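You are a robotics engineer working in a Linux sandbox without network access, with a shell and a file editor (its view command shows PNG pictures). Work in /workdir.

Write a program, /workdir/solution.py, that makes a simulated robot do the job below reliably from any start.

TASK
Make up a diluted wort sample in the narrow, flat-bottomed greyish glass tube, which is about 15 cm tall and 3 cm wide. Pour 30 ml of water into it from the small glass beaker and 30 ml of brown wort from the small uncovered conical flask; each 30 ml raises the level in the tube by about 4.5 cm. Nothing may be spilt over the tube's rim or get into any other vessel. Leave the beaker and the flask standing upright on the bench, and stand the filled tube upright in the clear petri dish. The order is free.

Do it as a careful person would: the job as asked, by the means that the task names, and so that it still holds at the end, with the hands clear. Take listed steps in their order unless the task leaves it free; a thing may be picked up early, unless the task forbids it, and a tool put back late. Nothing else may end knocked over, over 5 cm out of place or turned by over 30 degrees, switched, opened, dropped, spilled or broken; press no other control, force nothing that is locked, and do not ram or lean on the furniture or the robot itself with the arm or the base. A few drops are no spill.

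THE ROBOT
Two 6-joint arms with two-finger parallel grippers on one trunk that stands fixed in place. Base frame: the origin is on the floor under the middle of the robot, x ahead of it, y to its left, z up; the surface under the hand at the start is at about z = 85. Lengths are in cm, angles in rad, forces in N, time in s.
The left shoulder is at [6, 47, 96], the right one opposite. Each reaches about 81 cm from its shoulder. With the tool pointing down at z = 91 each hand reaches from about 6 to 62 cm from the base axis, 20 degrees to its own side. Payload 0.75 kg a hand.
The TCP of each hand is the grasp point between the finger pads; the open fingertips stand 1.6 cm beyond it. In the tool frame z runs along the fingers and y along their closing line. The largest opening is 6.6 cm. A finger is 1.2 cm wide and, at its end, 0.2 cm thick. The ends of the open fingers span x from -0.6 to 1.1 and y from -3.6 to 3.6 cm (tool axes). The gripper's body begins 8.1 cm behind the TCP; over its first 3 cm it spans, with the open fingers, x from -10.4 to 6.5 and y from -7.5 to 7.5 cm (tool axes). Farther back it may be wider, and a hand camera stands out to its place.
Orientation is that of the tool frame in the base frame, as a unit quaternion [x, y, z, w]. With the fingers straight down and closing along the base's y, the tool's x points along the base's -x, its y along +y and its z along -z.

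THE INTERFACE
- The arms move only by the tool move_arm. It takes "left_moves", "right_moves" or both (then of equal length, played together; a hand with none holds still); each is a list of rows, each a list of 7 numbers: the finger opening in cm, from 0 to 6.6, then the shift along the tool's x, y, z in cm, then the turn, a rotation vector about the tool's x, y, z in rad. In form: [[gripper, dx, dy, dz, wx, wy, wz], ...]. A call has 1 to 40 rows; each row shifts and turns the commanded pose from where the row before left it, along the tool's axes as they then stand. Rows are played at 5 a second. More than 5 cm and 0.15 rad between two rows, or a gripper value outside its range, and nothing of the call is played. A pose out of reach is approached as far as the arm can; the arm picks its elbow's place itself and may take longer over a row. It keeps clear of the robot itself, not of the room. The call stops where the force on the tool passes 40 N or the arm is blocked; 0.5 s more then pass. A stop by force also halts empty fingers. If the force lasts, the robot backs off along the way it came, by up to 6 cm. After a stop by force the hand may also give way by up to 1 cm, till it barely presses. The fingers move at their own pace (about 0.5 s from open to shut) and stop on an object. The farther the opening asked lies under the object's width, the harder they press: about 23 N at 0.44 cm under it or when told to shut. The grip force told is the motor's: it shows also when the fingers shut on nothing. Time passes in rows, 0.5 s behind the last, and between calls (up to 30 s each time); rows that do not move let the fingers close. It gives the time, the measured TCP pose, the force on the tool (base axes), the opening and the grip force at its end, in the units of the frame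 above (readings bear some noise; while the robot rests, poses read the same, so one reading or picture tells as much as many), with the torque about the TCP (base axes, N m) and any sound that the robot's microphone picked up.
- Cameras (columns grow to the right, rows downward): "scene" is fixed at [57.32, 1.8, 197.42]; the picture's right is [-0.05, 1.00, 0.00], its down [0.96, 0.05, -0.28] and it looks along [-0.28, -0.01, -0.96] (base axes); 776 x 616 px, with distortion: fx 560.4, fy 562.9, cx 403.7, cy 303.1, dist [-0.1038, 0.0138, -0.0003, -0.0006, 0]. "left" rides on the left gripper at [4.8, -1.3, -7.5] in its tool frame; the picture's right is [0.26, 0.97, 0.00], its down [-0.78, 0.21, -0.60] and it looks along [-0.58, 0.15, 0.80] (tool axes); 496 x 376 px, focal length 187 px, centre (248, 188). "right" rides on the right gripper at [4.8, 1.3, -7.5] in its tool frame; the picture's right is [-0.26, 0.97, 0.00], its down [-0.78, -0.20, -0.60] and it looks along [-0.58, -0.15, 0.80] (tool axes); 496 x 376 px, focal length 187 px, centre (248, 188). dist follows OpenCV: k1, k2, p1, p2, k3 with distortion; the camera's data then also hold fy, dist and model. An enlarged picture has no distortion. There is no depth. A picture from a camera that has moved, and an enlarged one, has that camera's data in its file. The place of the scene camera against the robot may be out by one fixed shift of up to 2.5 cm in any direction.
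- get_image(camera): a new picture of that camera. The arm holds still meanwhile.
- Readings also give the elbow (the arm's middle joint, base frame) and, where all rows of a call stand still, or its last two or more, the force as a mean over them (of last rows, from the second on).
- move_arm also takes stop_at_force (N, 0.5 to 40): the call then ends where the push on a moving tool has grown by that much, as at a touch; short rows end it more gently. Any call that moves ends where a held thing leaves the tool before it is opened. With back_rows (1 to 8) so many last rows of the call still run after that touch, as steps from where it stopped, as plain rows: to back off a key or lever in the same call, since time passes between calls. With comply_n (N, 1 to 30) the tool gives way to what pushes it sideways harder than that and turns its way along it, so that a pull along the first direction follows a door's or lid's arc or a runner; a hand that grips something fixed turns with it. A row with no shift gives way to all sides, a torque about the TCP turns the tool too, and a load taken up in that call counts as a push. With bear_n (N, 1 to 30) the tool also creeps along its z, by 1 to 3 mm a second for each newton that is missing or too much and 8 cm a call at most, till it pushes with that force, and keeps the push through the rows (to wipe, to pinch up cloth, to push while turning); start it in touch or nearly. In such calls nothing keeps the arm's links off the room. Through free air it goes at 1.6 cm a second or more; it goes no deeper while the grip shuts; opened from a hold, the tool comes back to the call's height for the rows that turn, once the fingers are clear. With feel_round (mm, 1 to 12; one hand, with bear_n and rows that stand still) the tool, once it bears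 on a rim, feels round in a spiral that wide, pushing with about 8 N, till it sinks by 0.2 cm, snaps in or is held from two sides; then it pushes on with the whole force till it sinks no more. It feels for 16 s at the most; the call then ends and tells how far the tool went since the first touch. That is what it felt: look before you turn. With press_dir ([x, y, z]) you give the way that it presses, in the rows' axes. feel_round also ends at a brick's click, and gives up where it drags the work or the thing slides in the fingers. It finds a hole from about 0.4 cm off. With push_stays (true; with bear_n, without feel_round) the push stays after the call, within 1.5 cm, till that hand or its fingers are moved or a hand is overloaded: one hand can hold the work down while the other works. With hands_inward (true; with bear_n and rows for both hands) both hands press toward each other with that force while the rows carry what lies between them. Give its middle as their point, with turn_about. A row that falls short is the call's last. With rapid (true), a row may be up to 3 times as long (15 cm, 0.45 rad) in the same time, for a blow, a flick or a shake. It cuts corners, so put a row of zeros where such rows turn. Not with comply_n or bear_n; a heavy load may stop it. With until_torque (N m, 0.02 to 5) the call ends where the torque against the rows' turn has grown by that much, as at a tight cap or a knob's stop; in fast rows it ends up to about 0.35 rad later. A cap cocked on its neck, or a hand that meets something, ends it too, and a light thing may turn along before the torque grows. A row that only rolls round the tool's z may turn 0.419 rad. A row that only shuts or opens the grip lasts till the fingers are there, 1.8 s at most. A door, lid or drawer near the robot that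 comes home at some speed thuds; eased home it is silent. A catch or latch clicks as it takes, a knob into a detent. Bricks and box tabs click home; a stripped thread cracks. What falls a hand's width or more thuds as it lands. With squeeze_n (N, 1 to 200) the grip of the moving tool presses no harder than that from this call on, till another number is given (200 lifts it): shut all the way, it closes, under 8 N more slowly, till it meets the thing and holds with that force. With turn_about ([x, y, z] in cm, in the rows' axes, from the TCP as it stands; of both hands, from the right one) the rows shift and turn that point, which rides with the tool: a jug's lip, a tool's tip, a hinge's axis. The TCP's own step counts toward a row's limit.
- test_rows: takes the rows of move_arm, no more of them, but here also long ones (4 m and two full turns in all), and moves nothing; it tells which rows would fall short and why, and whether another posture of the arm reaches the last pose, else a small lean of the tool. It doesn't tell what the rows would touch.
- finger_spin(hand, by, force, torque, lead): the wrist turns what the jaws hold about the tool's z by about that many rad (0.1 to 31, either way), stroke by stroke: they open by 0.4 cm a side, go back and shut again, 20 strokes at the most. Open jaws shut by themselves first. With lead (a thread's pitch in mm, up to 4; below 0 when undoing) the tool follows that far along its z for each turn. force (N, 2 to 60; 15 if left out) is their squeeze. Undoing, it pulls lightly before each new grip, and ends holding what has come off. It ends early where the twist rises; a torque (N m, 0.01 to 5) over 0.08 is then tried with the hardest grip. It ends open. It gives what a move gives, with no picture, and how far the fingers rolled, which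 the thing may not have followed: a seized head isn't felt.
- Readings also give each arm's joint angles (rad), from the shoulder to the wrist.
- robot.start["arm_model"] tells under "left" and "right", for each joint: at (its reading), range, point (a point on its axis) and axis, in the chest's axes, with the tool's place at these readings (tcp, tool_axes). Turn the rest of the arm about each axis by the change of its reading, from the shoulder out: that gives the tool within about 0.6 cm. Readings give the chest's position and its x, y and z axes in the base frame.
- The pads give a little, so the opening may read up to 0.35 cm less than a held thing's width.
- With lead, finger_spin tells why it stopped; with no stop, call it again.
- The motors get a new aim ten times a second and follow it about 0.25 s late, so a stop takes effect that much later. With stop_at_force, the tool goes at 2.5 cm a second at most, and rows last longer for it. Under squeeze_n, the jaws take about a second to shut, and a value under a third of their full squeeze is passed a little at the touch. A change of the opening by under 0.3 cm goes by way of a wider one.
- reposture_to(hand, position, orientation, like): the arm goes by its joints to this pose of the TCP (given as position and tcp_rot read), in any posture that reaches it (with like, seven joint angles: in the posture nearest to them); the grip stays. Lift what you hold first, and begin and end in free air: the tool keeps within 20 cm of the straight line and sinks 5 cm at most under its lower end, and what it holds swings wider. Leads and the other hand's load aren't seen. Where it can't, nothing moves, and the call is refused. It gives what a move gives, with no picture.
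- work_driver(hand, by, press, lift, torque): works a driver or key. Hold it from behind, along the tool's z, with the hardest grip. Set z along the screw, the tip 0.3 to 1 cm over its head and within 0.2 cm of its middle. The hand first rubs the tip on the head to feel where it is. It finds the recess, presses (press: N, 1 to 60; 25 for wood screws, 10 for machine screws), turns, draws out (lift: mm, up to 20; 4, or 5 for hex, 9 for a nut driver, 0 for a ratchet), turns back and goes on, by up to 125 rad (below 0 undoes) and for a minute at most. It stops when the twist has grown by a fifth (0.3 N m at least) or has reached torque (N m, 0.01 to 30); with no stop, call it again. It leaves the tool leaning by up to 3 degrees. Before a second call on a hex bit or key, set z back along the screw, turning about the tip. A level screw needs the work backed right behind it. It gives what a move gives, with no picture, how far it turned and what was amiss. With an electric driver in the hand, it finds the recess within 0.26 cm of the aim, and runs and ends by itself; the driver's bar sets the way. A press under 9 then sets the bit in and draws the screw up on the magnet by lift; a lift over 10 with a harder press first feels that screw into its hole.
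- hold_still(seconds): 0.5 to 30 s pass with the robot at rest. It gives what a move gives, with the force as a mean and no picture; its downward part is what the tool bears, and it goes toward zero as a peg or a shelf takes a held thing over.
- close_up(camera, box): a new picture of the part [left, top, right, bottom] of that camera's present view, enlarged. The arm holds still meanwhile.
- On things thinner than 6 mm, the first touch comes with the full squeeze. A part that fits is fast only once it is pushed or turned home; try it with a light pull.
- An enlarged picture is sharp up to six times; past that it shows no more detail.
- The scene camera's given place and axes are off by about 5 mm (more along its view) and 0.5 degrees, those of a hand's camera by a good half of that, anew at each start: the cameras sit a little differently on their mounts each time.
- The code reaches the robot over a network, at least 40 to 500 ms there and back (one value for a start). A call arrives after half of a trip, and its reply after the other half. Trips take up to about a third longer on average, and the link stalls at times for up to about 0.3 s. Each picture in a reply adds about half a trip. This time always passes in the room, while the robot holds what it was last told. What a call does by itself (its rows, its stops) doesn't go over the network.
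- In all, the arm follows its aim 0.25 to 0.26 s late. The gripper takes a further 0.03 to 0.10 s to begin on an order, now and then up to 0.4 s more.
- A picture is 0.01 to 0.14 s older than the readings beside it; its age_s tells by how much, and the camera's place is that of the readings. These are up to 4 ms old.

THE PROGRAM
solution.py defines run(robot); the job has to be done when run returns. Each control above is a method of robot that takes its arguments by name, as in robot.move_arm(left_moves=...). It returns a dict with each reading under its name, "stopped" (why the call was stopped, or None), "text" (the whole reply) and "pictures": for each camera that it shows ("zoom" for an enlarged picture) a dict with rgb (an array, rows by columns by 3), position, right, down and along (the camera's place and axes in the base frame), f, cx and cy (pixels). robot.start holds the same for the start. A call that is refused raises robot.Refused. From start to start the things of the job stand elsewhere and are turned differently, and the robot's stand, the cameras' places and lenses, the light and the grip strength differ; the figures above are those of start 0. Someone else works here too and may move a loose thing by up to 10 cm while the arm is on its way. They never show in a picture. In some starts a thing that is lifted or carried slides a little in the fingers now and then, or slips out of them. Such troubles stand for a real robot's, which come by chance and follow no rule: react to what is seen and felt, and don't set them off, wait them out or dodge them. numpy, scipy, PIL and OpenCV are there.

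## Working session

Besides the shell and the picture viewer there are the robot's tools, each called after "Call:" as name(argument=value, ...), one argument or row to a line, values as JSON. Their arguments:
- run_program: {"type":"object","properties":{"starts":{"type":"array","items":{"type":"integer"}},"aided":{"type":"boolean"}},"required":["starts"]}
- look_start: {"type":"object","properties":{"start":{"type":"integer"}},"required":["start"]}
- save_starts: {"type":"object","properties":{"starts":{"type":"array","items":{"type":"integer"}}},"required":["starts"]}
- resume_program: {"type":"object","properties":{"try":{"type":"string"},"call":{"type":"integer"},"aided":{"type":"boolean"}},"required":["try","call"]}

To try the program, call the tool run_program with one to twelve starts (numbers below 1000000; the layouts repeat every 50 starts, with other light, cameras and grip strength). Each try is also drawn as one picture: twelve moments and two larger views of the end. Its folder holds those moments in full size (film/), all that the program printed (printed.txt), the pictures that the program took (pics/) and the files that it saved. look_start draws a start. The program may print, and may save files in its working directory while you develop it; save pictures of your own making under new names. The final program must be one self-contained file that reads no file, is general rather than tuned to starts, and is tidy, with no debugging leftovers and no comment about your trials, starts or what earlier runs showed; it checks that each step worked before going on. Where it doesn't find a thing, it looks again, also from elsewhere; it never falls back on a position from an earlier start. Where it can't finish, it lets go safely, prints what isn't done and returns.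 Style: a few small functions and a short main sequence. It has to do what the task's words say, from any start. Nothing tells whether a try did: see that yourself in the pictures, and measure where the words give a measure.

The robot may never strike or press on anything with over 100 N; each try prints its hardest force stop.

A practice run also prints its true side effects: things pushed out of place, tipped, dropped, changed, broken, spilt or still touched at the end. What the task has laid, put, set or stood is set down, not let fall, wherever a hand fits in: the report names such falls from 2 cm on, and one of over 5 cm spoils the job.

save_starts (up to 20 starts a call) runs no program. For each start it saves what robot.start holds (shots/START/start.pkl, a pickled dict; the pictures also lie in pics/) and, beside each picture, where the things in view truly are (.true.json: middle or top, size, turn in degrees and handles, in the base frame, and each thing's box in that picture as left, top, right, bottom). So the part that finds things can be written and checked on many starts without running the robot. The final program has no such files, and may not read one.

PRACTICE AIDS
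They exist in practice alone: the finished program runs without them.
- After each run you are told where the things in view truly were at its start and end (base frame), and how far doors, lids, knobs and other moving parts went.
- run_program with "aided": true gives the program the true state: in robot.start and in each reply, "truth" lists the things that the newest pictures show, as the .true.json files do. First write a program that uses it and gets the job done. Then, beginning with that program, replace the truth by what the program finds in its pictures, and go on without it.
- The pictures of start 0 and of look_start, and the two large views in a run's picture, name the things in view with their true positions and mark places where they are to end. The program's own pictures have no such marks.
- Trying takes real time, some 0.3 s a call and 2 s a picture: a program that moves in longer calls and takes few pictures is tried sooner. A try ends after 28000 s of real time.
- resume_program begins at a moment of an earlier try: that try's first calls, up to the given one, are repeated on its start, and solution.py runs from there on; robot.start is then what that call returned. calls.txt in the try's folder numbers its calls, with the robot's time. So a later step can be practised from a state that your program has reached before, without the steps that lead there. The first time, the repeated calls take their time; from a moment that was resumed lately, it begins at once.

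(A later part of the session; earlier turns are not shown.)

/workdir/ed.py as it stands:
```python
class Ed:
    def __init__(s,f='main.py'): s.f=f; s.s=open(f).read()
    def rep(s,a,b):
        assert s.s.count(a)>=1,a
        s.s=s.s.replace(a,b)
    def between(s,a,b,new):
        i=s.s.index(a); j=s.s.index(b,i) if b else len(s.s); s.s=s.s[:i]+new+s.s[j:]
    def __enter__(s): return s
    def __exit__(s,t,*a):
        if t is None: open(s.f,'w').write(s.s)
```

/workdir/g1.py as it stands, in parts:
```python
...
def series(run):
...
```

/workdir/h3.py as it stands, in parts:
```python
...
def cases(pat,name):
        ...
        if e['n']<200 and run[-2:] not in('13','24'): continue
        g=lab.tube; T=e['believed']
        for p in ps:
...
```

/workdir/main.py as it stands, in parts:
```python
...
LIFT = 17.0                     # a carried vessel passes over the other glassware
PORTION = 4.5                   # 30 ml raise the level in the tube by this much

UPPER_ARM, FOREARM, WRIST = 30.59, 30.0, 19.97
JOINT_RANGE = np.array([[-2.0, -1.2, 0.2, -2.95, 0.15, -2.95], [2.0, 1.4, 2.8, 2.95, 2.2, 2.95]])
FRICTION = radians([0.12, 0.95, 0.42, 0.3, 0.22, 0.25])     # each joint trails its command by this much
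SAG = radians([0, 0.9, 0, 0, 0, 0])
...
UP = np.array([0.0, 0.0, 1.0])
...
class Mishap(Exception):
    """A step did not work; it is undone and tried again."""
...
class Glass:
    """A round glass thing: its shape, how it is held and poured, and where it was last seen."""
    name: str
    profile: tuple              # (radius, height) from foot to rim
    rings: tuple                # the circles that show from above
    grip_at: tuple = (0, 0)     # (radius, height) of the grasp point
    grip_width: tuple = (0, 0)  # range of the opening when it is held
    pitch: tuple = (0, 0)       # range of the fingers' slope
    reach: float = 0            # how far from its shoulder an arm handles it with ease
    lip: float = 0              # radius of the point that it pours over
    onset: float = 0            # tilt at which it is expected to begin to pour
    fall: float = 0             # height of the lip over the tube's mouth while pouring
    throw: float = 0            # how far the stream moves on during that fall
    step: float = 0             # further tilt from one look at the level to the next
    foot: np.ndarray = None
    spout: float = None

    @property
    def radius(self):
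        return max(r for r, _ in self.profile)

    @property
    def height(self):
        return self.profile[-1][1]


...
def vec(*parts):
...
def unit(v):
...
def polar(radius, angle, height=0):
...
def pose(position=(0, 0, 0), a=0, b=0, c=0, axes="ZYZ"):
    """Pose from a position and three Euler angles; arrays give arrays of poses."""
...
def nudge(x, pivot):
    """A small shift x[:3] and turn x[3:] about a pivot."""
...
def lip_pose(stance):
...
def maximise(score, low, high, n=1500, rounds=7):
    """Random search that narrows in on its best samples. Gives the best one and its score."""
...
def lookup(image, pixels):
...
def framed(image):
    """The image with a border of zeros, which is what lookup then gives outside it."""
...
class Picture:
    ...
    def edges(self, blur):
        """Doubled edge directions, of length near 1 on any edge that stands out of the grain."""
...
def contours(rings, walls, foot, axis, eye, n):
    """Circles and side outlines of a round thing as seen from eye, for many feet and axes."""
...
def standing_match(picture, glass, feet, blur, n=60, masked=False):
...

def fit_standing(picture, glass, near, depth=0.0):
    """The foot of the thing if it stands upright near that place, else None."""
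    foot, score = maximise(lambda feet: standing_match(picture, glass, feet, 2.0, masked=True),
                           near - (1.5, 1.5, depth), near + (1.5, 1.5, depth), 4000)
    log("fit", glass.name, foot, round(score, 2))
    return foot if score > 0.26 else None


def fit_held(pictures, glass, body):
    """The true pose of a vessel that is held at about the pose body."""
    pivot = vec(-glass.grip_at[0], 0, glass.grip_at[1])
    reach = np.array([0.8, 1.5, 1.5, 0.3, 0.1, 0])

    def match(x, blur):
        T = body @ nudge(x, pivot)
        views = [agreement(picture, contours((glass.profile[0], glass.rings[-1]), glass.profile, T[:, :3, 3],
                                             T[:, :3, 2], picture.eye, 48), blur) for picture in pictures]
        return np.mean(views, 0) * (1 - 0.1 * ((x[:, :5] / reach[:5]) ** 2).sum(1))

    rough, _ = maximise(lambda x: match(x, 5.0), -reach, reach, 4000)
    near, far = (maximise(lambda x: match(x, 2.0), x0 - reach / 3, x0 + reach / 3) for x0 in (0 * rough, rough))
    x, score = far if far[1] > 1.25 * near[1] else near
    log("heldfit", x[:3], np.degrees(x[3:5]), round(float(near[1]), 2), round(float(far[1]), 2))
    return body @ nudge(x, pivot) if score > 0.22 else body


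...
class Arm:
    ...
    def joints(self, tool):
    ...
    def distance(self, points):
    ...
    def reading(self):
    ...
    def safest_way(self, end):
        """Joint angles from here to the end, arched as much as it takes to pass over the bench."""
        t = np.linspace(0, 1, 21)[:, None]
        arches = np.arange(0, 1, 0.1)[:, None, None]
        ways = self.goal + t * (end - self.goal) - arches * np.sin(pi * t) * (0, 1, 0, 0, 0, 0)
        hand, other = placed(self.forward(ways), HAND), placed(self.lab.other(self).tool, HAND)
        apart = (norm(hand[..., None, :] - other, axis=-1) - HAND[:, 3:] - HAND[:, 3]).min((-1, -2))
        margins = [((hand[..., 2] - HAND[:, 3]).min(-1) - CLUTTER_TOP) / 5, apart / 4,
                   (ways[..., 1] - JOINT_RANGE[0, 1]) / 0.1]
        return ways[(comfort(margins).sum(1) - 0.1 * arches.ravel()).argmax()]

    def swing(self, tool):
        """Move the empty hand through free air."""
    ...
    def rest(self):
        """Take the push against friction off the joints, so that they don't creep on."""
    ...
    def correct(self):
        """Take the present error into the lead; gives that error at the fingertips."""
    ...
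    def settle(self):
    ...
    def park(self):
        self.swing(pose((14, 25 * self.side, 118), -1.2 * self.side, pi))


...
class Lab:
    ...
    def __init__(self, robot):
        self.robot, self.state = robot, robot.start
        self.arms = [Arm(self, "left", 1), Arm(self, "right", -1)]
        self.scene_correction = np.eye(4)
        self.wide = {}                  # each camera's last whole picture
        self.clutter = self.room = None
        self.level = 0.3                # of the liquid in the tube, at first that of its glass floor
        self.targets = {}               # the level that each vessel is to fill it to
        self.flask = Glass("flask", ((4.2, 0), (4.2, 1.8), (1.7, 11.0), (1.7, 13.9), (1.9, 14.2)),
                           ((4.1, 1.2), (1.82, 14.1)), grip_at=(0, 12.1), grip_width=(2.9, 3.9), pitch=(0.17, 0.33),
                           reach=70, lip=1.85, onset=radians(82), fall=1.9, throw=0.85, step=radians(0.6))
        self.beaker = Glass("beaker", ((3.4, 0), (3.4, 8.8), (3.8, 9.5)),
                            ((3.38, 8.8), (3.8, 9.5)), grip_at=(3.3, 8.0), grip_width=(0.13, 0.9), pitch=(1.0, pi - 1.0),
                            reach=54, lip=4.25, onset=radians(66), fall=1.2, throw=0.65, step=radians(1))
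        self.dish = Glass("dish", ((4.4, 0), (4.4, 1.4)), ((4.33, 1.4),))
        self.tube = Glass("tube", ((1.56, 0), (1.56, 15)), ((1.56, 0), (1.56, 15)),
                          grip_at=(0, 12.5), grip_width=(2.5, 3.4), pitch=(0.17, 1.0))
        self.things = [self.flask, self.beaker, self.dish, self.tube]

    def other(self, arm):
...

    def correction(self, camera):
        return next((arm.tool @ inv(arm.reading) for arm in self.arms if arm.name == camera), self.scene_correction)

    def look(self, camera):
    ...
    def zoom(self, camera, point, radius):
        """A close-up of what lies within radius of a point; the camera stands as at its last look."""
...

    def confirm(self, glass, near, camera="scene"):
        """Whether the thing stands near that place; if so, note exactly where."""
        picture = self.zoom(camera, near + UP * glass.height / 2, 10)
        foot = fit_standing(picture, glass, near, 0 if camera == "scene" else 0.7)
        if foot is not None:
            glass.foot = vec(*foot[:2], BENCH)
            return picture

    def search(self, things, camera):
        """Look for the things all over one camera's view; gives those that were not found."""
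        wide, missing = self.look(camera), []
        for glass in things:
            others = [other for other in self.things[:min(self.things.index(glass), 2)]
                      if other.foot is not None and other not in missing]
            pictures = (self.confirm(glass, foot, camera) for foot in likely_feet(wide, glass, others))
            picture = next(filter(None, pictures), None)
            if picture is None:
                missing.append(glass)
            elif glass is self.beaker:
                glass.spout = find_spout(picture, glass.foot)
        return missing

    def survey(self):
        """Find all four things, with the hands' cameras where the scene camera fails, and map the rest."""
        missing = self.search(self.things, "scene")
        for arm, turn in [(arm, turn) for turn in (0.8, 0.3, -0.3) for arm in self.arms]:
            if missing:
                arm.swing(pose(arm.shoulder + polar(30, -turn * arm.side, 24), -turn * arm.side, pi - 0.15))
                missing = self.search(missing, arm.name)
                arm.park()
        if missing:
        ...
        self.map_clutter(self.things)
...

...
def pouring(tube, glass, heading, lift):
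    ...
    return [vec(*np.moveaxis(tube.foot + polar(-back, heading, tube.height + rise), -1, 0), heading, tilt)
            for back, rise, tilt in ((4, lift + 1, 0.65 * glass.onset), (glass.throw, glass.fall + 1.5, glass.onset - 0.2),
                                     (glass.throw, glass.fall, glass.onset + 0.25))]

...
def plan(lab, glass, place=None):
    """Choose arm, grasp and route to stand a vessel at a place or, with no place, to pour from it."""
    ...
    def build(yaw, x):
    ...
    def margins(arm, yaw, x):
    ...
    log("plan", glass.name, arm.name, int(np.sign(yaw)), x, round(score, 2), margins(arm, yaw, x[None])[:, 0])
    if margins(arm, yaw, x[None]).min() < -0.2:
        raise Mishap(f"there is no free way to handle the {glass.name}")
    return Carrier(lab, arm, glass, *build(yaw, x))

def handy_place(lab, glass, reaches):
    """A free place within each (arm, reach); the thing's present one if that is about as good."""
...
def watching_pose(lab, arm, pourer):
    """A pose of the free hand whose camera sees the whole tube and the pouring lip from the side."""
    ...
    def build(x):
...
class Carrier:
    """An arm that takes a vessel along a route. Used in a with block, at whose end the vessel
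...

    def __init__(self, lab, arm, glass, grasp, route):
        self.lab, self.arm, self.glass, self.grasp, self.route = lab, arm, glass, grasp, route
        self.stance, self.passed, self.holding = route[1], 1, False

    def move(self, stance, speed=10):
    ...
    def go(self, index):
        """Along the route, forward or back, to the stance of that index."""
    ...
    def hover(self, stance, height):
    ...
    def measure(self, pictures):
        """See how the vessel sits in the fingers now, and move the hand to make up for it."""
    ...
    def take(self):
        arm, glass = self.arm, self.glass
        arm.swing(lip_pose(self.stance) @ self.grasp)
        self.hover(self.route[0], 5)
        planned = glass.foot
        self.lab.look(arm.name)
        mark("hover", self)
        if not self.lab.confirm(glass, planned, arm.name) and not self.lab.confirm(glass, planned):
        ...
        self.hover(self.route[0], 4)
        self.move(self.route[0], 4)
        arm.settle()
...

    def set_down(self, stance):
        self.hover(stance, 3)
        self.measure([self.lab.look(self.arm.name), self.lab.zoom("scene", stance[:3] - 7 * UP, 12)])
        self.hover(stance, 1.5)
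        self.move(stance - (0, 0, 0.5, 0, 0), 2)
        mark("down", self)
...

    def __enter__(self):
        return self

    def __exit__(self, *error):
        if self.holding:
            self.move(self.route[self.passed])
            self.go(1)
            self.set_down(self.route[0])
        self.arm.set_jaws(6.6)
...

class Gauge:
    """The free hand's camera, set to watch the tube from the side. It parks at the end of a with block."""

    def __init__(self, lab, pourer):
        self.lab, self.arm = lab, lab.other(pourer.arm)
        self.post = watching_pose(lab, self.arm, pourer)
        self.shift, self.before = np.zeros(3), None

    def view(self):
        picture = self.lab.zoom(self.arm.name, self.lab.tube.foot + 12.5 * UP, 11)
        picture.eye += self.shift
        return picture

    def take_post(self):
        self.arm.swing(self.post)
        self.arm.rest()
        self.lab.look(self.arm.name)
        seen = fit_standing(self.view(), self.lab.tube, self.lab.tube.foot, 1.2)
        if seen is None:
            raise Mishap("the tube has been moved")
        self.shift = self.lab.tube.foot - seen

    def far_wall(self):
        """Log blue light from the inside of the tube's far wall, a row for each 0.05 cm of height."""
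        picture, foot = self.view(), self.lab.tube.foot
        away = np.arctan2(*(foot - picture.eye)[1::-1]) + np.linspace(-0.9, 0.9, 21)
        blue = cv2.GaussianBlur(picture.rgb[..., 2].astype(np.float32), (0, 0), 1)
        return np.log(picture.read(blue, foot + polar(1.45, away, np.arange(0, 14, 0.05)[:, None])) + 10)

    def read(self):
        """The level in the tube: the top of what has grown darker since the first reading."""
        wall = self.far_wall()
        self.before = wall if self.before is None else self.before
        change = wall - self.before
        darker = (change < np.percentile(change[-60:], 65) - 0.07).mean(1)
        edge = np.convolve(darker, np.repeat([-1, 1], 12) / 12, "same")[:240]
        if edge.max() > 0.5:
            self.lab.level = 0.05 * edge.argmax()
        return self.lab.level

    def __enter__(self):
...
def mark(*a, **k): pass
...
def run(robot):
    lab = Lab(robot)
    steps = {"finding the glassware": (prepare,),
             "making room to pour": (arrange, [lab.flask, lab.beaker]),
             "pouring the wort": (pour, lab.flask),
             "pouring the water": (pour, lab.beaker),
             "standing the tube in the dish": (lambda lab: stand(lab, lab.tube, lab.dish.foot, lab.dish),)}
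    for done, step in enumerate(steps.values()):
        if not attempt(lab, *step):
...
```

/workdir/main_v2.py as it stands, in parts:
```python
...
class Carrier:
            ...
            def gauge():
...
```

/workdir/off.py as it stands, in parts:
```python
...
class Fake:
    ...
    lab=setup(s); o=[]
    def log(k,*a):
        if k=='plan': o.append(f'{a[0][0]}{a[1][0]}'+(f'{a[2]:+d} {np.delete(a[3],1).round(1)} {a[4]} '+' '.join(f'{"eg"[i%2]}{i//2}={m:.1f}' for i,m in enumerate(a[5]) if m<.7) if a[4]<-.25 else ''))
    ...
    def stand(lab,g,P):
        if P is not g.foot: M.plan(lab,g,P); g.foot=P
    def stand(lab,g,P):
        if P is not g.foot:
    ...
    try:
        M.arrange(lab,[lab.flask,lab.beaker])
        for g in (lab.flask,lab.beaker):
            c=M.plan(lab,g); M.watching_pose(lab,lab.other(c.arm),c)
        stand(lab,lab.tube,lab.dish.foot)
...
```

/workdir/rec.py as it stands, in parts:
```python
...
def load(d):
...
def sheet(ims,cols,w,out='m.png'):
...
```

View /workdir/m.png

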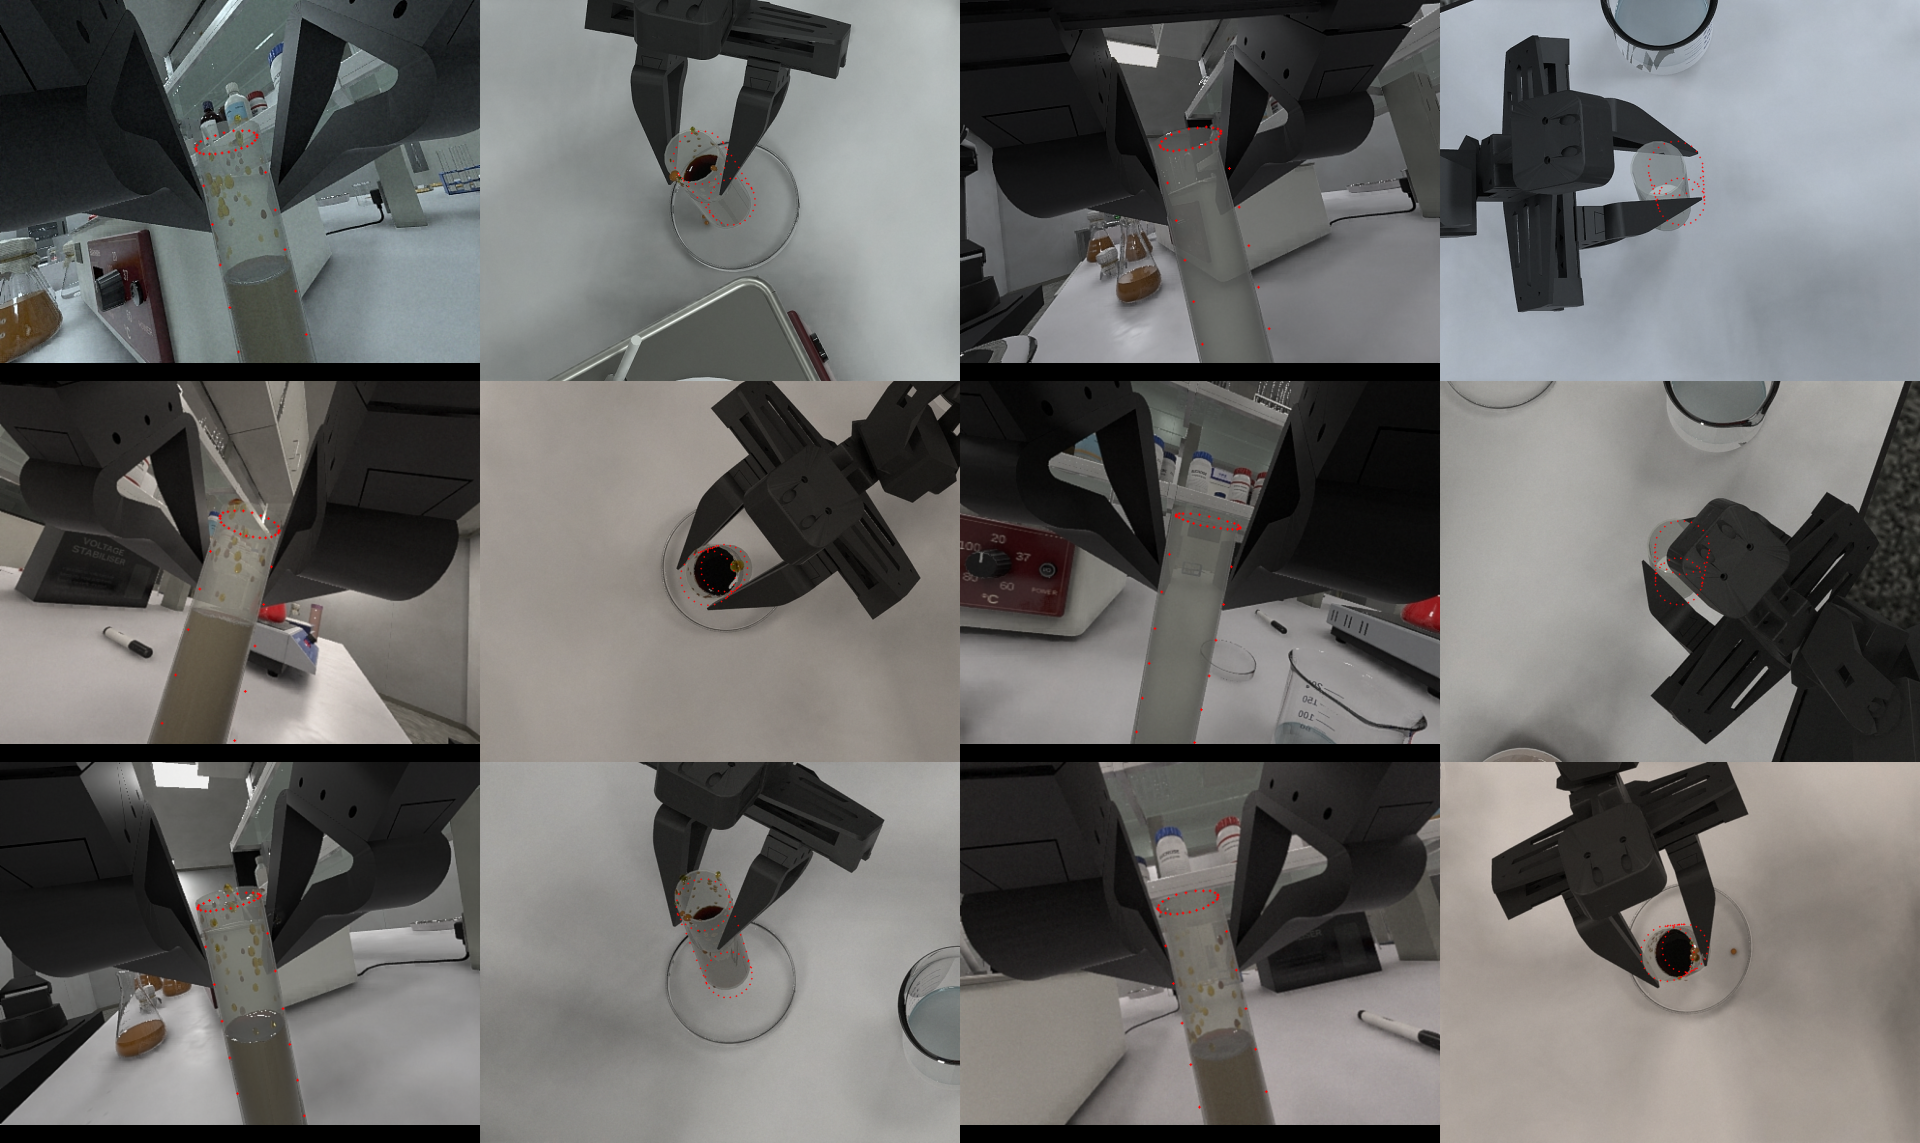

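```bash
cd /workdir; cat > h4.py <<'E'
import h3,sys,numpy as np,main as M
from main import *
def agree(picture,curves,blur):
    total=seen=0; frame=framed(np.ones(picture.rgb.shape[:2]))
    for curve in curves:
        pixels=picture.pixels(curve); along,pixels=pixels[...,2:]-pixels[...,:-2],pixels[...,1:-1]
        w=norm(curve[...,2:,:]-curve[...,:-2,:],axis=-1)*lookup(frame,pixels)
        total+=(w*(lookup(picture.edges(blur),pixels)*np.conj(along/(abs(along)+1e-6))**2).real).sum(-1); seen+=w.sum(-1)
    return total/(seen+1)
def fit(pictures,glass,body,fine):
    pivot=vec(-glass.grip_at[0],0,glass.grip_at[1]); reach=np.array([0.8,1.5,1.5,0.3,0.1,0])
    def match(x,blur):
        T=body@nudge(x,pivot)
        v=[agree(p,contours((glass.profile[0],glass.rings[-1]),glass.profile,T[:,:3,3],T[:,:3,2],p.eye,72),blur) for p in pictures]
        return np.mean(v,0)*(1-0.1*((x[:,:5]/reach[:5])**2).sum(1))
    rough,_=maximise(lambda x:match(x,5.0),-reach,reach,4000)
    x,s=max((maximise(lambda x:match(x,fine),x0-reach/2,x0+reach/2) for x0 in (0*rough,rough)),key=lambda f:f[1])
    return body@nudge(x,pivot),s
g=getattr(h3.lab,sys.argv[1])
for run,e,ps in h3.cases('016_*',g.name):
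    T=e['believed']; t=e['truth'][g.name]; o=f"{run[14:]}#{e['n']} true {t['tilt']}:"
    for views in (ps[:1],ps):
        for a in (0,.17,-.17):
            B,s=fit(views,g,T@nudge(np.array([0,0,abs(a)*4,a,0,0]),vec(-g.grip_at[0],0,g.grip_at[1])),1.5)
            o+=f" {np.degrees(B[:3,2]@T[:3,1]):.0f},{np.degrees(B[:3,2]@T[:3,0]):.0f},z{B[2,3]+g.height/2-t['centre'][2]:.1f}({s:.2f})"
        o+=' |'
    print(o)
E
python3 h4.py tube > o1.txt & python3 h4.py flask > o2.txt; wait; cat o1.txt; echo; cat o2.txt
```

```text
1#66 true 3: 1,-1,z-0.2(0.44) 1,-1,z-0.2(0.41) 2,-1,z-0.2(0.42) | 0,-2,z-0.3(0.49) 0,-2,z-0.2(0.46) 1,-2,z-0.3(0.47) |
1#320 true 2: 5,0,z-0.3(0.40) 3,1,z-0.3(0.37) 6,1,z-0.3(0.39) | -1,2,z-0.8(0.33) -0,1,z0.2(0.32) -0,1,z0.2(0.32) |
13#71 true 2: 1,1,z-0.1(0.57) -1,1,z-0.0(0.54) 2,1,z-0.2(0.54) | -0,-3,z-0.2(0.36) -0,-3,z-0.1(0.34) -0,-3,z-0.3(0.33) |
17#65 true 2: 5,-0,z0.2(0.50) 3,1,z0.2(0.48) 5,-0,z0.2(0.50) | 1,1,z0.2(0.49) 1,1,z0.2(0.47) 1,1,z0.2(0.48) |
17#303 true 1: 4,-3,z-0.4(0.52) 3,-3,z-0.3(0.49) 5,-3,z-0.4(0.52) | 1,-1,z-0.4(0.54) 0,-1,z-0.3(0.51) 1,-1,z-0.3(0.52) |
24#27 true 1: 1,0,z0.1(0.56) 1,0,z0.7(0.55) 1,0,z0.6(0.56) | 5,-0,z0.1(0.33) -10,4,z0.6(0.31) 5,-1,z0.5(0.34) |
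24#295 true 0: 1,0,z-0.1(0.60) 1,0,z-0.1(0.58) 3,1,z-0.1(0.59) | 0,0,z-0.1(0.48) 0,0,z1.3(0.48) 0,1,z1.3(0.48) |
32#61 true 0: 2,1,z0.2(0.57) 2,1,z0.2(0.54) 3,1,z0.2(0.57) | -0,1,z0.2(0.51) -0,1,z0.2(0.50) -0,1,z0.8(0.49) |
4#64 true 1: 4,-0,z-0.2(0.54) 2,0,z-0.1(0.50) 4,-0,z-0.2(0.53) | 1,-0,z-0.7(0.51) 0,-0,z-0.7(0.47) 2,-1,z-0.1(0.48) |
4#309 true 0: -5,-1,z-0.1(0.56) -9,-2,z0.6(0.57) -4,-1,z-0.1(0.52) | 0,-1,z-0.0(0.54) 0,-1,z-0.2(0.52) -0,-1,z-0.1(0.52) |
8#74 true 1: 2,-1,z0.3(0.60) 2,-0,z0.4(0.58) 4,-1,z0.4(0.60) | 2,0,z0.3(0.53) 2,-1,z0.3(0.51) 2,-0,z0.4(0.53) |
8#352 true 2: 4,-0,z0.5(0.53) 4,-0,z0.5(0.51) 10,2,z0.5(0.55) | 12,3,z0.6(0.49) 9,3,z0.5(0.36) 12,3,z0.5(0.52) |

1#164 true 2: -3,-1,z0.1(0.52) -11,2,z0.3(0.53) -1,-2,z0.4(0.50) | -7,1,z0.1(0.48) -7,-0,z0.3(0.49) -8,-1,z0.4(0.44) |
13#110 true 0: -0,-1,z-0.0(0.49) 1,-0,z0.2(0.48) 1,-0,z0.3(0.48) | 1,1,z-0.2(0.45) 1,2,z-0.1(0.43) 1,2,z-0.0(0.44) |
13#171 true 1: 1,1,z0.3(0.47) -2,0,z0.7(0.45) 1,1,z0.3(0.46) | 1,2,z-0.1(0.44) 1,2,z-0.1(0.42) 1,2,z-0.1(0.42) |
13#214 true 2: -3,-2,z-0.3(0.45) -1,-1,z0.0(0.43) 1,-1,z0.0(0.43) | 0,-0,z-0.0(0.43) 0,-0,z-0.0(0.41) 0,-0,z-0.0(0.40) |
17#177 true 2: 0,-2,z0.6(0.50) 0,-2,z0.6(0.47) 1,-2,z0.5(0.47) | -2,-2,z-0.0(0.49) -2,-2,z0.4(0.46) -2,-2,z-0.2(0.44) |
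24#143 true 1: -0,-0,z0.4(0.52) -5,-0,z0.6(0.51) 2,-1,z0.7(0.50) | 9,-2,z-0.2(0.40) -1,-1,z0.1(0.39) 9,-2,z-0.1(0.39) |
30#136 true 1: -3,0,z-0.2(0.46) -5,0,z-0.1(0.44) -1,0,z0.2(0.43) | -2,1,z0.2(0.37) -1,1,z0.2(0.35) -1,1,z0.2(0.35) |
32#146 true 1: -4,0,z0.4(0.48) -4,1,z0.4(0.48) -1,1,z0.8(0.47) | -1,3,z0.3(0.48) -1,4,z0.4(0.47) -1,4,z0.4(0.46) |
4#153 true 1: 0,-2,z0.3(0.44) -6,2,z0.4(0.42) 1,-2,z0.4(0.43) | 1,2,z-0.2(0.48) 1,2,z-0.0(0.46) 1,1,z0.2(0.46) |
8#194 true 2: -2,1,z0.6(0.52) -2,0,z0.6(0.51) -1,0,z0.6(0.50) | -1,3,z0.2(0.48) -1,3,z0.2(0.46) -1,3,z0.3(0.45) |
```

```bash
cd /workdir; cat > s3.py <<'E'
import rec,numpy as np,sys,main as M,glob
for run in sorted(sum((glob.glob('runs/'+a) for a in sys.argv[1:]),[])):
    E=rec.load(run); prev=None
    for e in E:
        if e['call']!='mark' or 'believed' not in e or not e['truth']: continue
        t=e['truth'][e['glass']]; h=(np.linalg.inv(e['tool'])@np.r_[t['centre'],1])[:3]
        if e['mark']=='gripped': prev=h
        if e['mark']=='~':
            if np.linalg.norm(h-prev)>.62: print(run[9:],e['n'],e['glass'],'tool',h-prev,'world',e['tool'][:3,:3]@(h-prev),'tilt',t['tilt'],'z',t['centre'][2])
            prev=h
E
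python3 s3.py '016_*'; grep "MARK ~" runs/016_start4/log.txt | head -6 | cut -c1-130
```

```text
start30 65 flask tool [-0.06  0.5   0.54] world [ 0.66 -0.    0.32] tilt 53 z 105.8
start30 132 flask tool [ 0.14 -0.43 -0.71] world [-0.07 -0.83  0.12] tilt 1 z 107.8
start4 24 beaker tool [-0.19 -0.24  0.67] world [ 0.32 -0.12 -0.65] tilt 4 z 91.9
#22 t=42 MARK ~ beaker w=0.29 tilt 0.3 true 1 true-believed [ 0.21 -0.42  0.06] lag [ 0.01  0.02 -0.03]
#23 t=45 MARK ~ beaker w=0.29 tilt 1.0 true 1 true-believed [-0.09 -0.33 -0.11] lag [-0.25  0.09 -0.09]
#24 t=48 MARK ~ beaker w=0.29 tilt 0.9 true 4 true-believed [ 0.23 -0.45 -0.76] lag [-0.26  0.02 -0.14]
#29 t=53 MARK ~ beaker w=0.29 tilt 0.5 true 1 true-believed [ 0.03 -0.38 -0.17] lag [-0.07  0.16  0.3 ]
#31 t=56 MARK ~ beaker w=0.32 tilt 0.9 true 0 true-believed [-0.1  -0.29 -0.  ] lag [ 0.29 -0.1   0.57]
#57 t=102 MARK ~ tube w=2.92 tilt 0.5 true 1 true-believed [ 0.31 -0.05  0.2 ] lag [-0.21 -0.02 -0.3 ]
```

```bash
cd /workdir; cat > g9.py <<'E'
"""mouth close-ups: g9.py glass run:i,j,k ..."""
import sys,g1,rec,numpy as np,cv2
from main import *
ims=[]
for a in sys.argv[2:]:
    run,idx=a.split(':')
    for S in g1.series(run):
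        if S[0][3]['glass']!=sys.argv[1]: continue
        for i in map(int,idx.split(',')):
            n,p,f,e=S[i]; away=np.arctan2(*(f-p.eye)[1::-1]); c=f+15.3*UP; d=unit(c-p.eye); r=polar(1,away-pi/2); u=np.cross(r,d)
            s=np.linspace(-3,3,240); z=p.pixels(c+s[None,:,None]*r-s[:,None,None]*u)
            im=cv2.remap(p.rgb[...,::-1].copy(),z.real.astype('f')-.5,z.imag.astype('f')-.5,cv2.INTER_CUBIC).astype(float); im=np.clip(im*210/np.percentile(im,95),0,255).astype(np.uint8)
            cv2.putText(im,run[9:]+'#'+str(n),(2,14),0,.5,(0,0,255),1); ims.append(im)
rec.sheet(ims,len(idx.split(',')),240)
E
python3 g9.py flask 016_start1:14,15,16,18,21,22 016_start4:12,13,14,16,18,19 016_start8:12,13,14,16,19,20 016_start24:16,17,18,20,21,22
```

```text
(no output)
```

View /workdir/m.png

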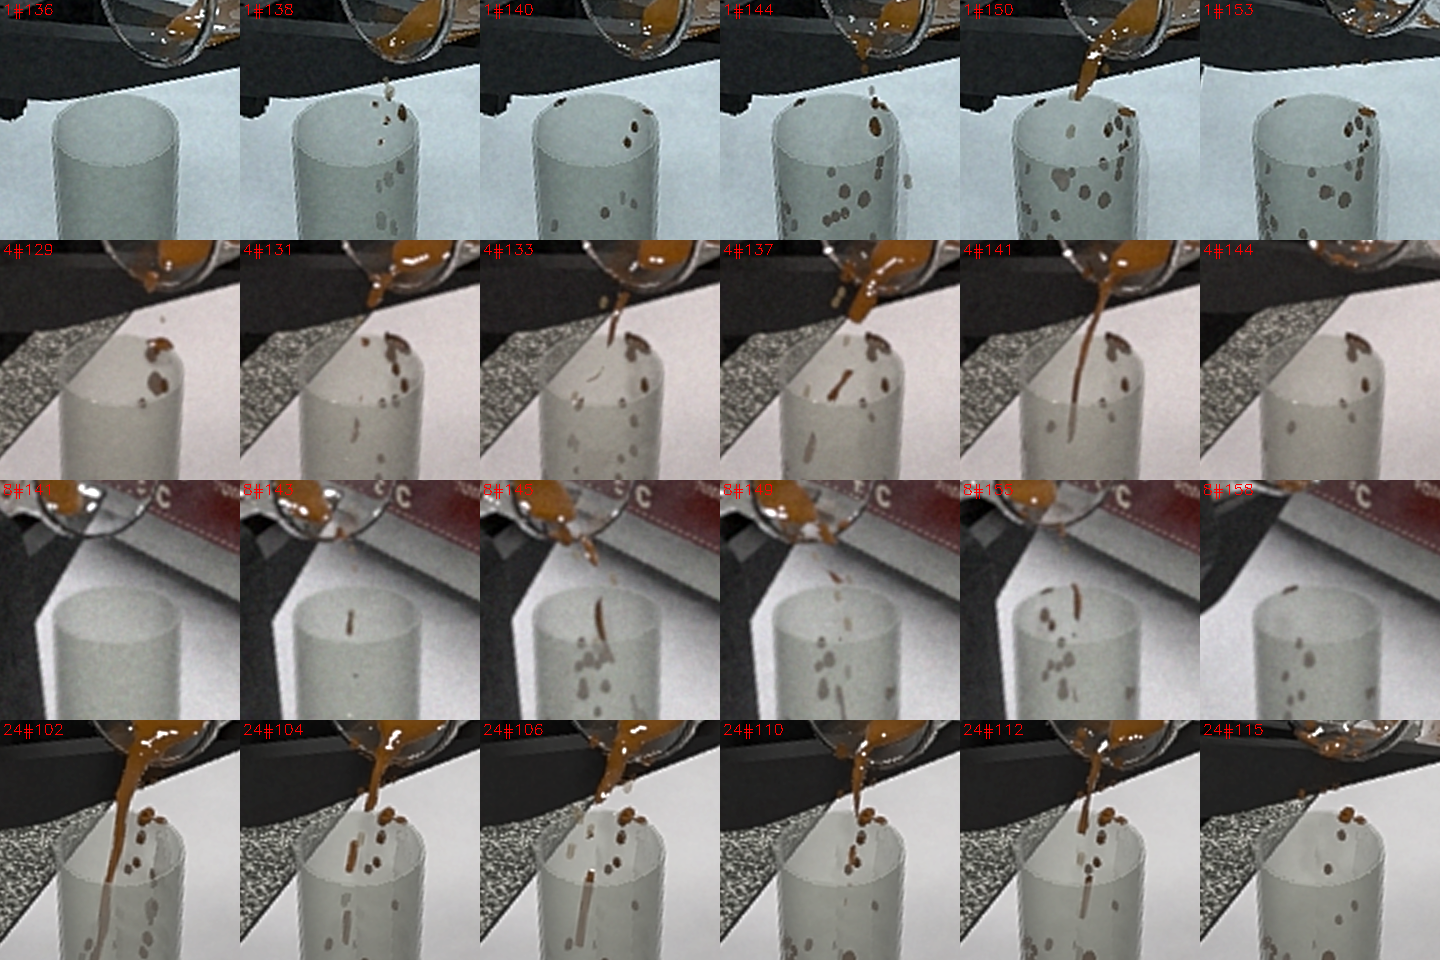

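```bash
cd /workdir; python3 g9.py beaker 016_start1:9,10,11,14,17,20 016_start4:9,10,13,16,19,22 016_start8:10,11,13,15,17,21 016_start17:10,11,13,15,17,20
```

```text
(no output)
```

View /workdir/m.png

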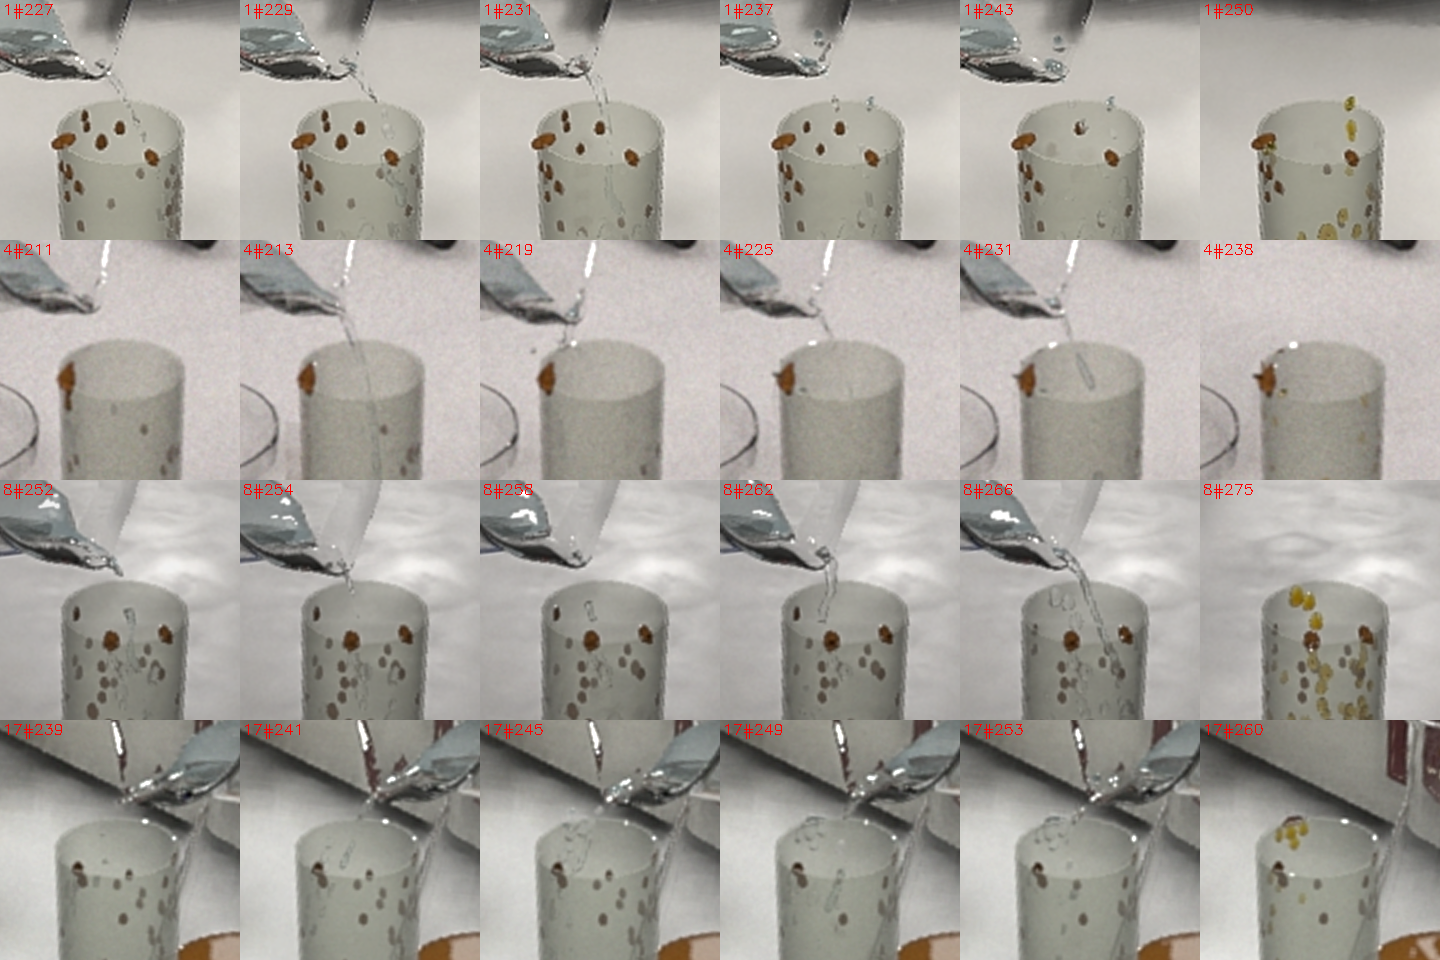

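```bash
cd /workdir; python3 - <<'E'
from ed import Ed
with Ed() as e:
    e.rep('''PORTION = 4.5                   # 30 ml raise the level in the tube by this much
''','''PORTION = 4.5                   # 30 ml raise the level in the tube by this much
SHORTFALL = 0.4                 # a pour that is short by more than this is topped up
THROW = 0.5                     # how far a stream moves on between lip and mouth
SCALE = np.arange(-1, 14, 0.05)                             # heights at which the tube's wall is read
''')
    e.rep('''    throw: float = 0            # how far the stream moves on during that fall
''','')
    e.rep('''    spout: float = None
''','''    spout: float = None
    doubted: np.ndarray = None  # a place where it could not be seen with the hand over it
''')
    e.between('def fit_standing','def fit_held','''def fit_standing(picture, glass, near, depth=0.0):
    """The foot and the score of the best match for the thing standing upright near that place."""
    foot, score = maximise(lambda feet: standing_match(picture, glass, feet, 2.0, masked=True),
                           near - (1.5, 1.5, depth), near + (1.5, 1.5, depth), 4000)
    log("fit", glass.name, foot, round(score, 2))
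    return foot, score


''')
    e.rep('''        ways = self.goal + t * (end - self.goal) - arches * np.sin(pi * t) * (0, 1, 0, 0, 0, 0)
''','''        ways = self.goal + t * (end - self.goal) - arches * np.sin(pi * t) * (0, 1, 0, 0, 0, 0)
        ahead = UPPER_ARM * np.sin(ways[..., 1]) + FOREARM * np.sin(ways[..., 1] + ways[..., 2])
        ways = ways[ahead.min(1) >= min(10, ahead[0].min())]        # the wrist stays off the shoulder's axis
''')
    e.rep("onset=radians(82), fall=1.9, throw=0.85, step=radians(0.6))","onset=radians(84.5), fall=1.6, step=radians(0.45))")
    e.rep("onset=radians(66), fall=1.2, throw=0.65, step=radians(1))","onset=radians(69), fall=1.1, step=radians(0.9))")
    e.between('    def confirm(self','    def search(','''    def confirm(self, glass, near, camera):
        """If the thing stands near that place, note exactly where and give the close-up that shows it."""
        picture = self.zoom(camera, near + UP * glass.height / 2, 10)
        foot, score = fit_standing(picture, glass, near)
        if score > 0.37:
            glass.foot = foot
            return picture

    def check_place(self, glass, arm):
        """With the arm's hand over it, make sure that a thing still stands where it was found."""
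        if glass.doubted is not None and norm(glass.doubted - glass.foot) < 0.8:
            return
        for camera, depth, slack in (("scene", 0, 0.8), (arm.name, 0.7, 1.6)):
            self.look(camera)
            picture = self.zoom(camera, glass.foot + UP * glass.height / 2, 10)
            foot, score = fit_standing(picture, glass, glass.foot, depth)
            if score > 0.3 and norm(foot - glass.foot) < slack:
                return
        glass.doubted = glass.foot
        raise Mishap(f"the {glass.name} is not seen where it was")

''')
    e.rep('''        missing = self.search(self.things, "scene")
''','''        for arm in self.arms:
            arm.park()
        missing = self.search(self.things, "scene")
''')
    e.rep('''        self.swing(pose((14, 25 * self.side, 118), -1.2 * self.side, pi))
''','''        home = pose((14, 25 * self.side, 118), -1.2 * self.side, pi)
        if not np.allclose(self.goal, self.joints(home)):
            self.swing(home)
''')
    e.rep('''            for back, rise, tilt in ((4, lift + 1, 0.65 * glass.onset), (glass.throw, glass.fall + 1.5, glass.onset - 0.2),
                                     (glass.throw, glass.fall, glass.onset + 0.25))]''','''            for back, rise, tilt in ((4, lift + 1, 0.63 * glass.onset), (THROW, glass.fall + 1.5, glass.onset - 0.23),
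                                     (THROW, glass.fall, glass.onset + 0.21))]''')
    e.rep('''    if margins(arm, yaw, x[None]).min() < -0.2:
        raise Mishap(f"there is no free way to handle the {glass.name}")
    return Carrier(lab, arm, glass, *build(yaw, x))''','''    return Carrier(lab, arm, glass, *build(yaw, x), margins(arm, yaw, x[None]).min())''')
    e.rep('''    def __init__(self, lab, arm, glass, grasp, route):
        self.lab, self.arm, self.glass, self.grasp, self.route = lab, arm, glass, grasp, route
''','''    def __init__(self, lab, arm, glass, grasp, route, margin):
        self.lab, self.arm, self.glass, self.grasp, self.route, self.margin = lab, arm, glass, grasp, route, margin
''')
    e.between('        arm.swing(lip_pose(self.stance) @ self.grasp)','        self.move(self.route[0], 4)','''        self.hover(self.route[0], 5)
        mark("hover", self)
        self.lab.check_place(glass, arm)
''')
    e.between('    def set_down(self','        self.move(stance - (0, 0, 0.5','''    def set_down(self, stance):
        self.hover(stance, 2)
        mark("held", self)
''')
    e.rep('''    def __enter__(self):
        return self

    def __exit__(self, *error):
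        if self.holding:''','''    def __enter__(self):
        if self.margin < 0.1:
            raise Mishap(f"there is no free way to handle the {self.glass.name}")
        self.arm.swing(lip_pose(self.stance) @ self.grasp)
        return self

    def __exit__(self, *error):
        if self.holding:''')
    e.between('class Gauge:','def log(','''class Gauge:
    """The free hand's camera, set to watch the tube from the side. It parks at the end of a with block."""

    def __init__(self, lab, pourer, find_level):
        self.lab, self.arm, self.find_level = lab, lab.other(pourer.arm), find_level
        self.post = watching_pose(lab, self.arm, pourer)
        self.shift, self.dry = np.zeros(3), None

    def view(self):
        picture = self.lab.zoom(self.arm.name, self.lab.tube.foot + 12.5 * UP, 11)
        picture.eye += self.shift
        return picture

    def take_post(self):
        self.arm.swing(self.post)
        self.arm.rest()
        self.lab.look(self.arm.name)
        seen, score = fit_standing(self.view(), self.lab.tube, self.lab.tube.foot, 1.2)
        if score < 0.26:
            raise Mishap("the tube is not seen where it was")
        self.shift = self.lab.tube.foot - seen

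    def far_wall(self):
        """Log colour of the inside of the tube's far wall, a row for each height of SCALE."""
        picture, foot = self.view(), self.lab.tube.foot
        away = np.arctan2(*(foot - picture.eye)[1::-1]) + np.linspace(-0.9, 0.9, 41)
        colour = cv2.GaussianBlur(picture.rgb.astype(np.float32), (0, 0), 1.5)
        return np.log(picture.read(colour, foot + polar(1.45, away, SCALE[:, None])) + 10)

    def read(self):
        """The level in the tube, from how its wall differs from the dry wall of the first reading."""
        wall, level = self.far_wall(), self.lab.level
        if self.dry is None:
            self.dry = wall.copy()
            self.dry[SCALE < level + 0.3] = np.median(wall[SCALE > min(level, 11) + 0.5], 0)
            return level
        change, above = wall - self.dry, SCALE > min(level, 11) + 2
        light, warm = change.mean(2), change[..., 0] - change[..., 2]
        light, warm = light - np.percentile(light[above], 55), warm - np.percentile(warm[above], 35)
        self.lab.level = self.find_level(light, warm, level)
        return self.lab.level

    def __enter__(self):
        return self

    def __exit__(self, *error):
        self.arm.park()


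def wort_level(light, warm, last):
    """The top of the column that is brown, dark or glinting; drops on the wall cover too little to count."""
    wet = ((warm > 0.04) | (light > 0.1) | (light < -0.2)).astype(np.uint8)
    cover = cv2.morphologyEx(wet, cv2.MORPH_CLOSE, np.ones((5, 1))).mean(1)
    return max(SCALE[np.cumsum(cover - 0.75).argmax()] + 0.1, last - 1, TUBE_FLOOR)


def water_level(light, warm, last):
    """The far edge of the surface, which is darker than the wall where it neither glints nor foams."""
    shiny = (cv2.dilate(light, np.ones((3, 3))) > 0.05) | (warm > 0.08)
    dark = np.percentile(np.where(shiny, np.maximum(-light, 0.12), -light), 30, axis=1)
    edge = np.convolve(dark, np.repeat([-1, 1], 16) / 16, "same") * (SCALE > last - 1) * (SCALE < 12)
    return SCALE[edge.argmax()] + 0.05 if edge.max() > 0.03 else last


# ---------------------------------------------------------------- the job

def stand(lab, glass, place, base=None):
    """Stand a vessel at a place, on the bench or on a base."""
    if norm(place - glass.foot) > 2.5:
        with plan(lab, glass, place) as hand:
            hand.take()
            hand.go(2)
            if base:
                lab.check_place(base, hand.arm)
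            hand.set_down(hand.route[3])
        lab.survey()
    if norm((base.foot if base else place) - glass.foot) > 2.5:
        raise Mishap(f"the {glass.name} does not stand where it was put")


def fetch(lab, glass):
    """Bring a vessel to a free place within easy reach."""
    stand(lab, glass, handy_place(lab, glass, [(lab.nearer_arm(glass), glass.reach - 5)]))


def arrange(lab):
    """Stand vessels and tube so that both arms can work at the tube."""
    vessels = (lab.flask, lab.beaker)
    for glass in vessels:
        if lab.nearer_arm(glass).distance(glass.foot) > glass.reach:
            fetch(lab, glass)
    reaches = [(arm, 76) for arm in lab.arms] + [(lab.nearer_arm(glass), glass.reach) for glass in vessels]
    stand(lab, lab.tube, handy_place(lab, lab.tube, reaches))


def trickle(hand, gauge, tilt, missing):
    """Tilt on from that angle, slowly, till the level has risen by nearly that much; gives the last angle."""
    levels = [hand.lab.level] * 2
    while tilt < hand.route[-1, 4]:
        hand.arm.correct()
        hand.move(np.r_[hand.route[-1, :4], tilt], 3)
        levels.append(gauge.read())
        mark("level %.2f" % levels[-1], hand, seen=hand.lab.tube.foot - gauge.shift)
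        to_come = 0.1 + 0.62 * np.clip(levels[-1] - levels[-3], 0, 2)
        if 1.05 * (levels[-1] - min(levels)) + to_come > missing:       # under the stream the level reads low
            break
        if levels[-1] - max(levels[-3:-1]) < 0.3:
            tilt += hand.glass.step
    hand.move(hand.stance + (0, 0, 0.8, 0, -0.12))
    return tilt


def pour(lab, glass, find_level):
    """Pour from a vessel till it has raised the level in the tube by one portion."""
    target = lab.targets.setdefault(glass, lab.level + PORTION)
    if lab.level > target - SHORTFALL:
        return
    if glass.spout is not None and plan(lab, glass).margin < 0.5:
        fetch(lab, glass)
    with plan(lab, glass) as hand, Gauge(lab, hand, find_level) as gauge:
        hand.take()
        hand.go(2)
        gauge.take_post()
        tilt = glass.onset - 0.1
        for _ in range(4):
            hand.go(3)
            hand.arm.settle()
            hand.arm.rest()
            hand.measure([gauge.view(), lab.zoom("scene", hand.stance[:3] - polar(4, hand.stance[3]), 10)])
            mark("level %.2f" % gauge.read(), hand, seen=lab.tube.foot - gauge.shift)
            tilt = trickle(hand, gauge, tilt, target - lab.level) - 2 * glass.step
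            hand.move(hand.route[3])
            hand.go(2)
            mark("final level %.2f" % gauge.read(), hand, seen=lab.tube.foot - gauge.shift)
            if lab.level > target - SHORTFALL:
                break
        else:
            raise Mishap(f"too little has come from the {glass.name}")
    lab.survey()


def serve(lab):
    stand(lab, lab.tube, lab.dish.foot + 0.4 * UP, lab.dish)


''')
    e.rep('''THROW = 0.5 ''','''TUBE_FLOOR = 0.3                # thickness of its glass bottom
THROW = 0.5 ''')
    e.rep("self.level = 0.3                # of the liquid in the tube, at first that of its glass floor","self.level = TUBE_FLOOR         # of the liquid in the tube")
    e.rep('''    def correction(self, camera):''','''    def nearer_arm(self, glass):
        return min(self.arms, key=lambda arm: arm.distance(glass.foot))

    def correction(self, camera):''')
    e.between('    steps = {','    for done, step','''    steps = {"finding the glassware": (prepare,),
             "making room to pour": (arrange,),
             "pouring the wort": (pour, lab.flask, wort_level),
             "pouring the water": (pour, lab.beaker, water_level),
             "standing the tube in the dish": (serve,)}
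''')
with Ed('off.py') as e:
    e.rep("M.arrange(lab,[lab.flask,lab.beaker])","M.arrange(lab)")
    e.rep("            c=M.plan(lab,g); M.watching","            if g.spout is not None and M.plan(lab,g).margin<.5: M.fetch(lab,g)\n            else: o[-1:]=o[-1:]*(g.spout is None)\n            c=M.plan(lab,g); M.watching")
    e.rep("if P is not g.foot:\n","if np.linalg.norm(P-g.foot)>2.5:\n")
E
python3 off.py 1 30 > o1.txt & python3 off.py 32 13; wait; cat o1.txt
```

```text
32 St [35 0] 1.01|tl|fl|w-0.5|br-1 [1.7 -1 4 4 ] -1.1 g0=0.5 e1=0.4 e2=0.5|Sb [41 -27] 1.2|br|br|w-1.1|tl
13 St [47 -11] 1.07|tr|fl|w0.6|br+1 [1.4 0.7 5.5 4.6] -0.43 g0=0.7|w-1.9|tr
1 St [48 -11] 0.97|tr|fl|w0.6|br-1 [1 -0.1 17 14.2] -1.08 g0=0.1|Sb [47 -29] 1.18|br|br|w-1.0|tr
30 St [39 4] 1.17|fl+1 [0.3 -1.6 12.9 7.7] -0.44 g0=0.7 g1=0.5|w0.6|bl-1 [1.9 -0.8 14 13.3] -1.42 g0=-0.1|Sb [38 8] 0.92|bl|bl|w0.8|tl
```

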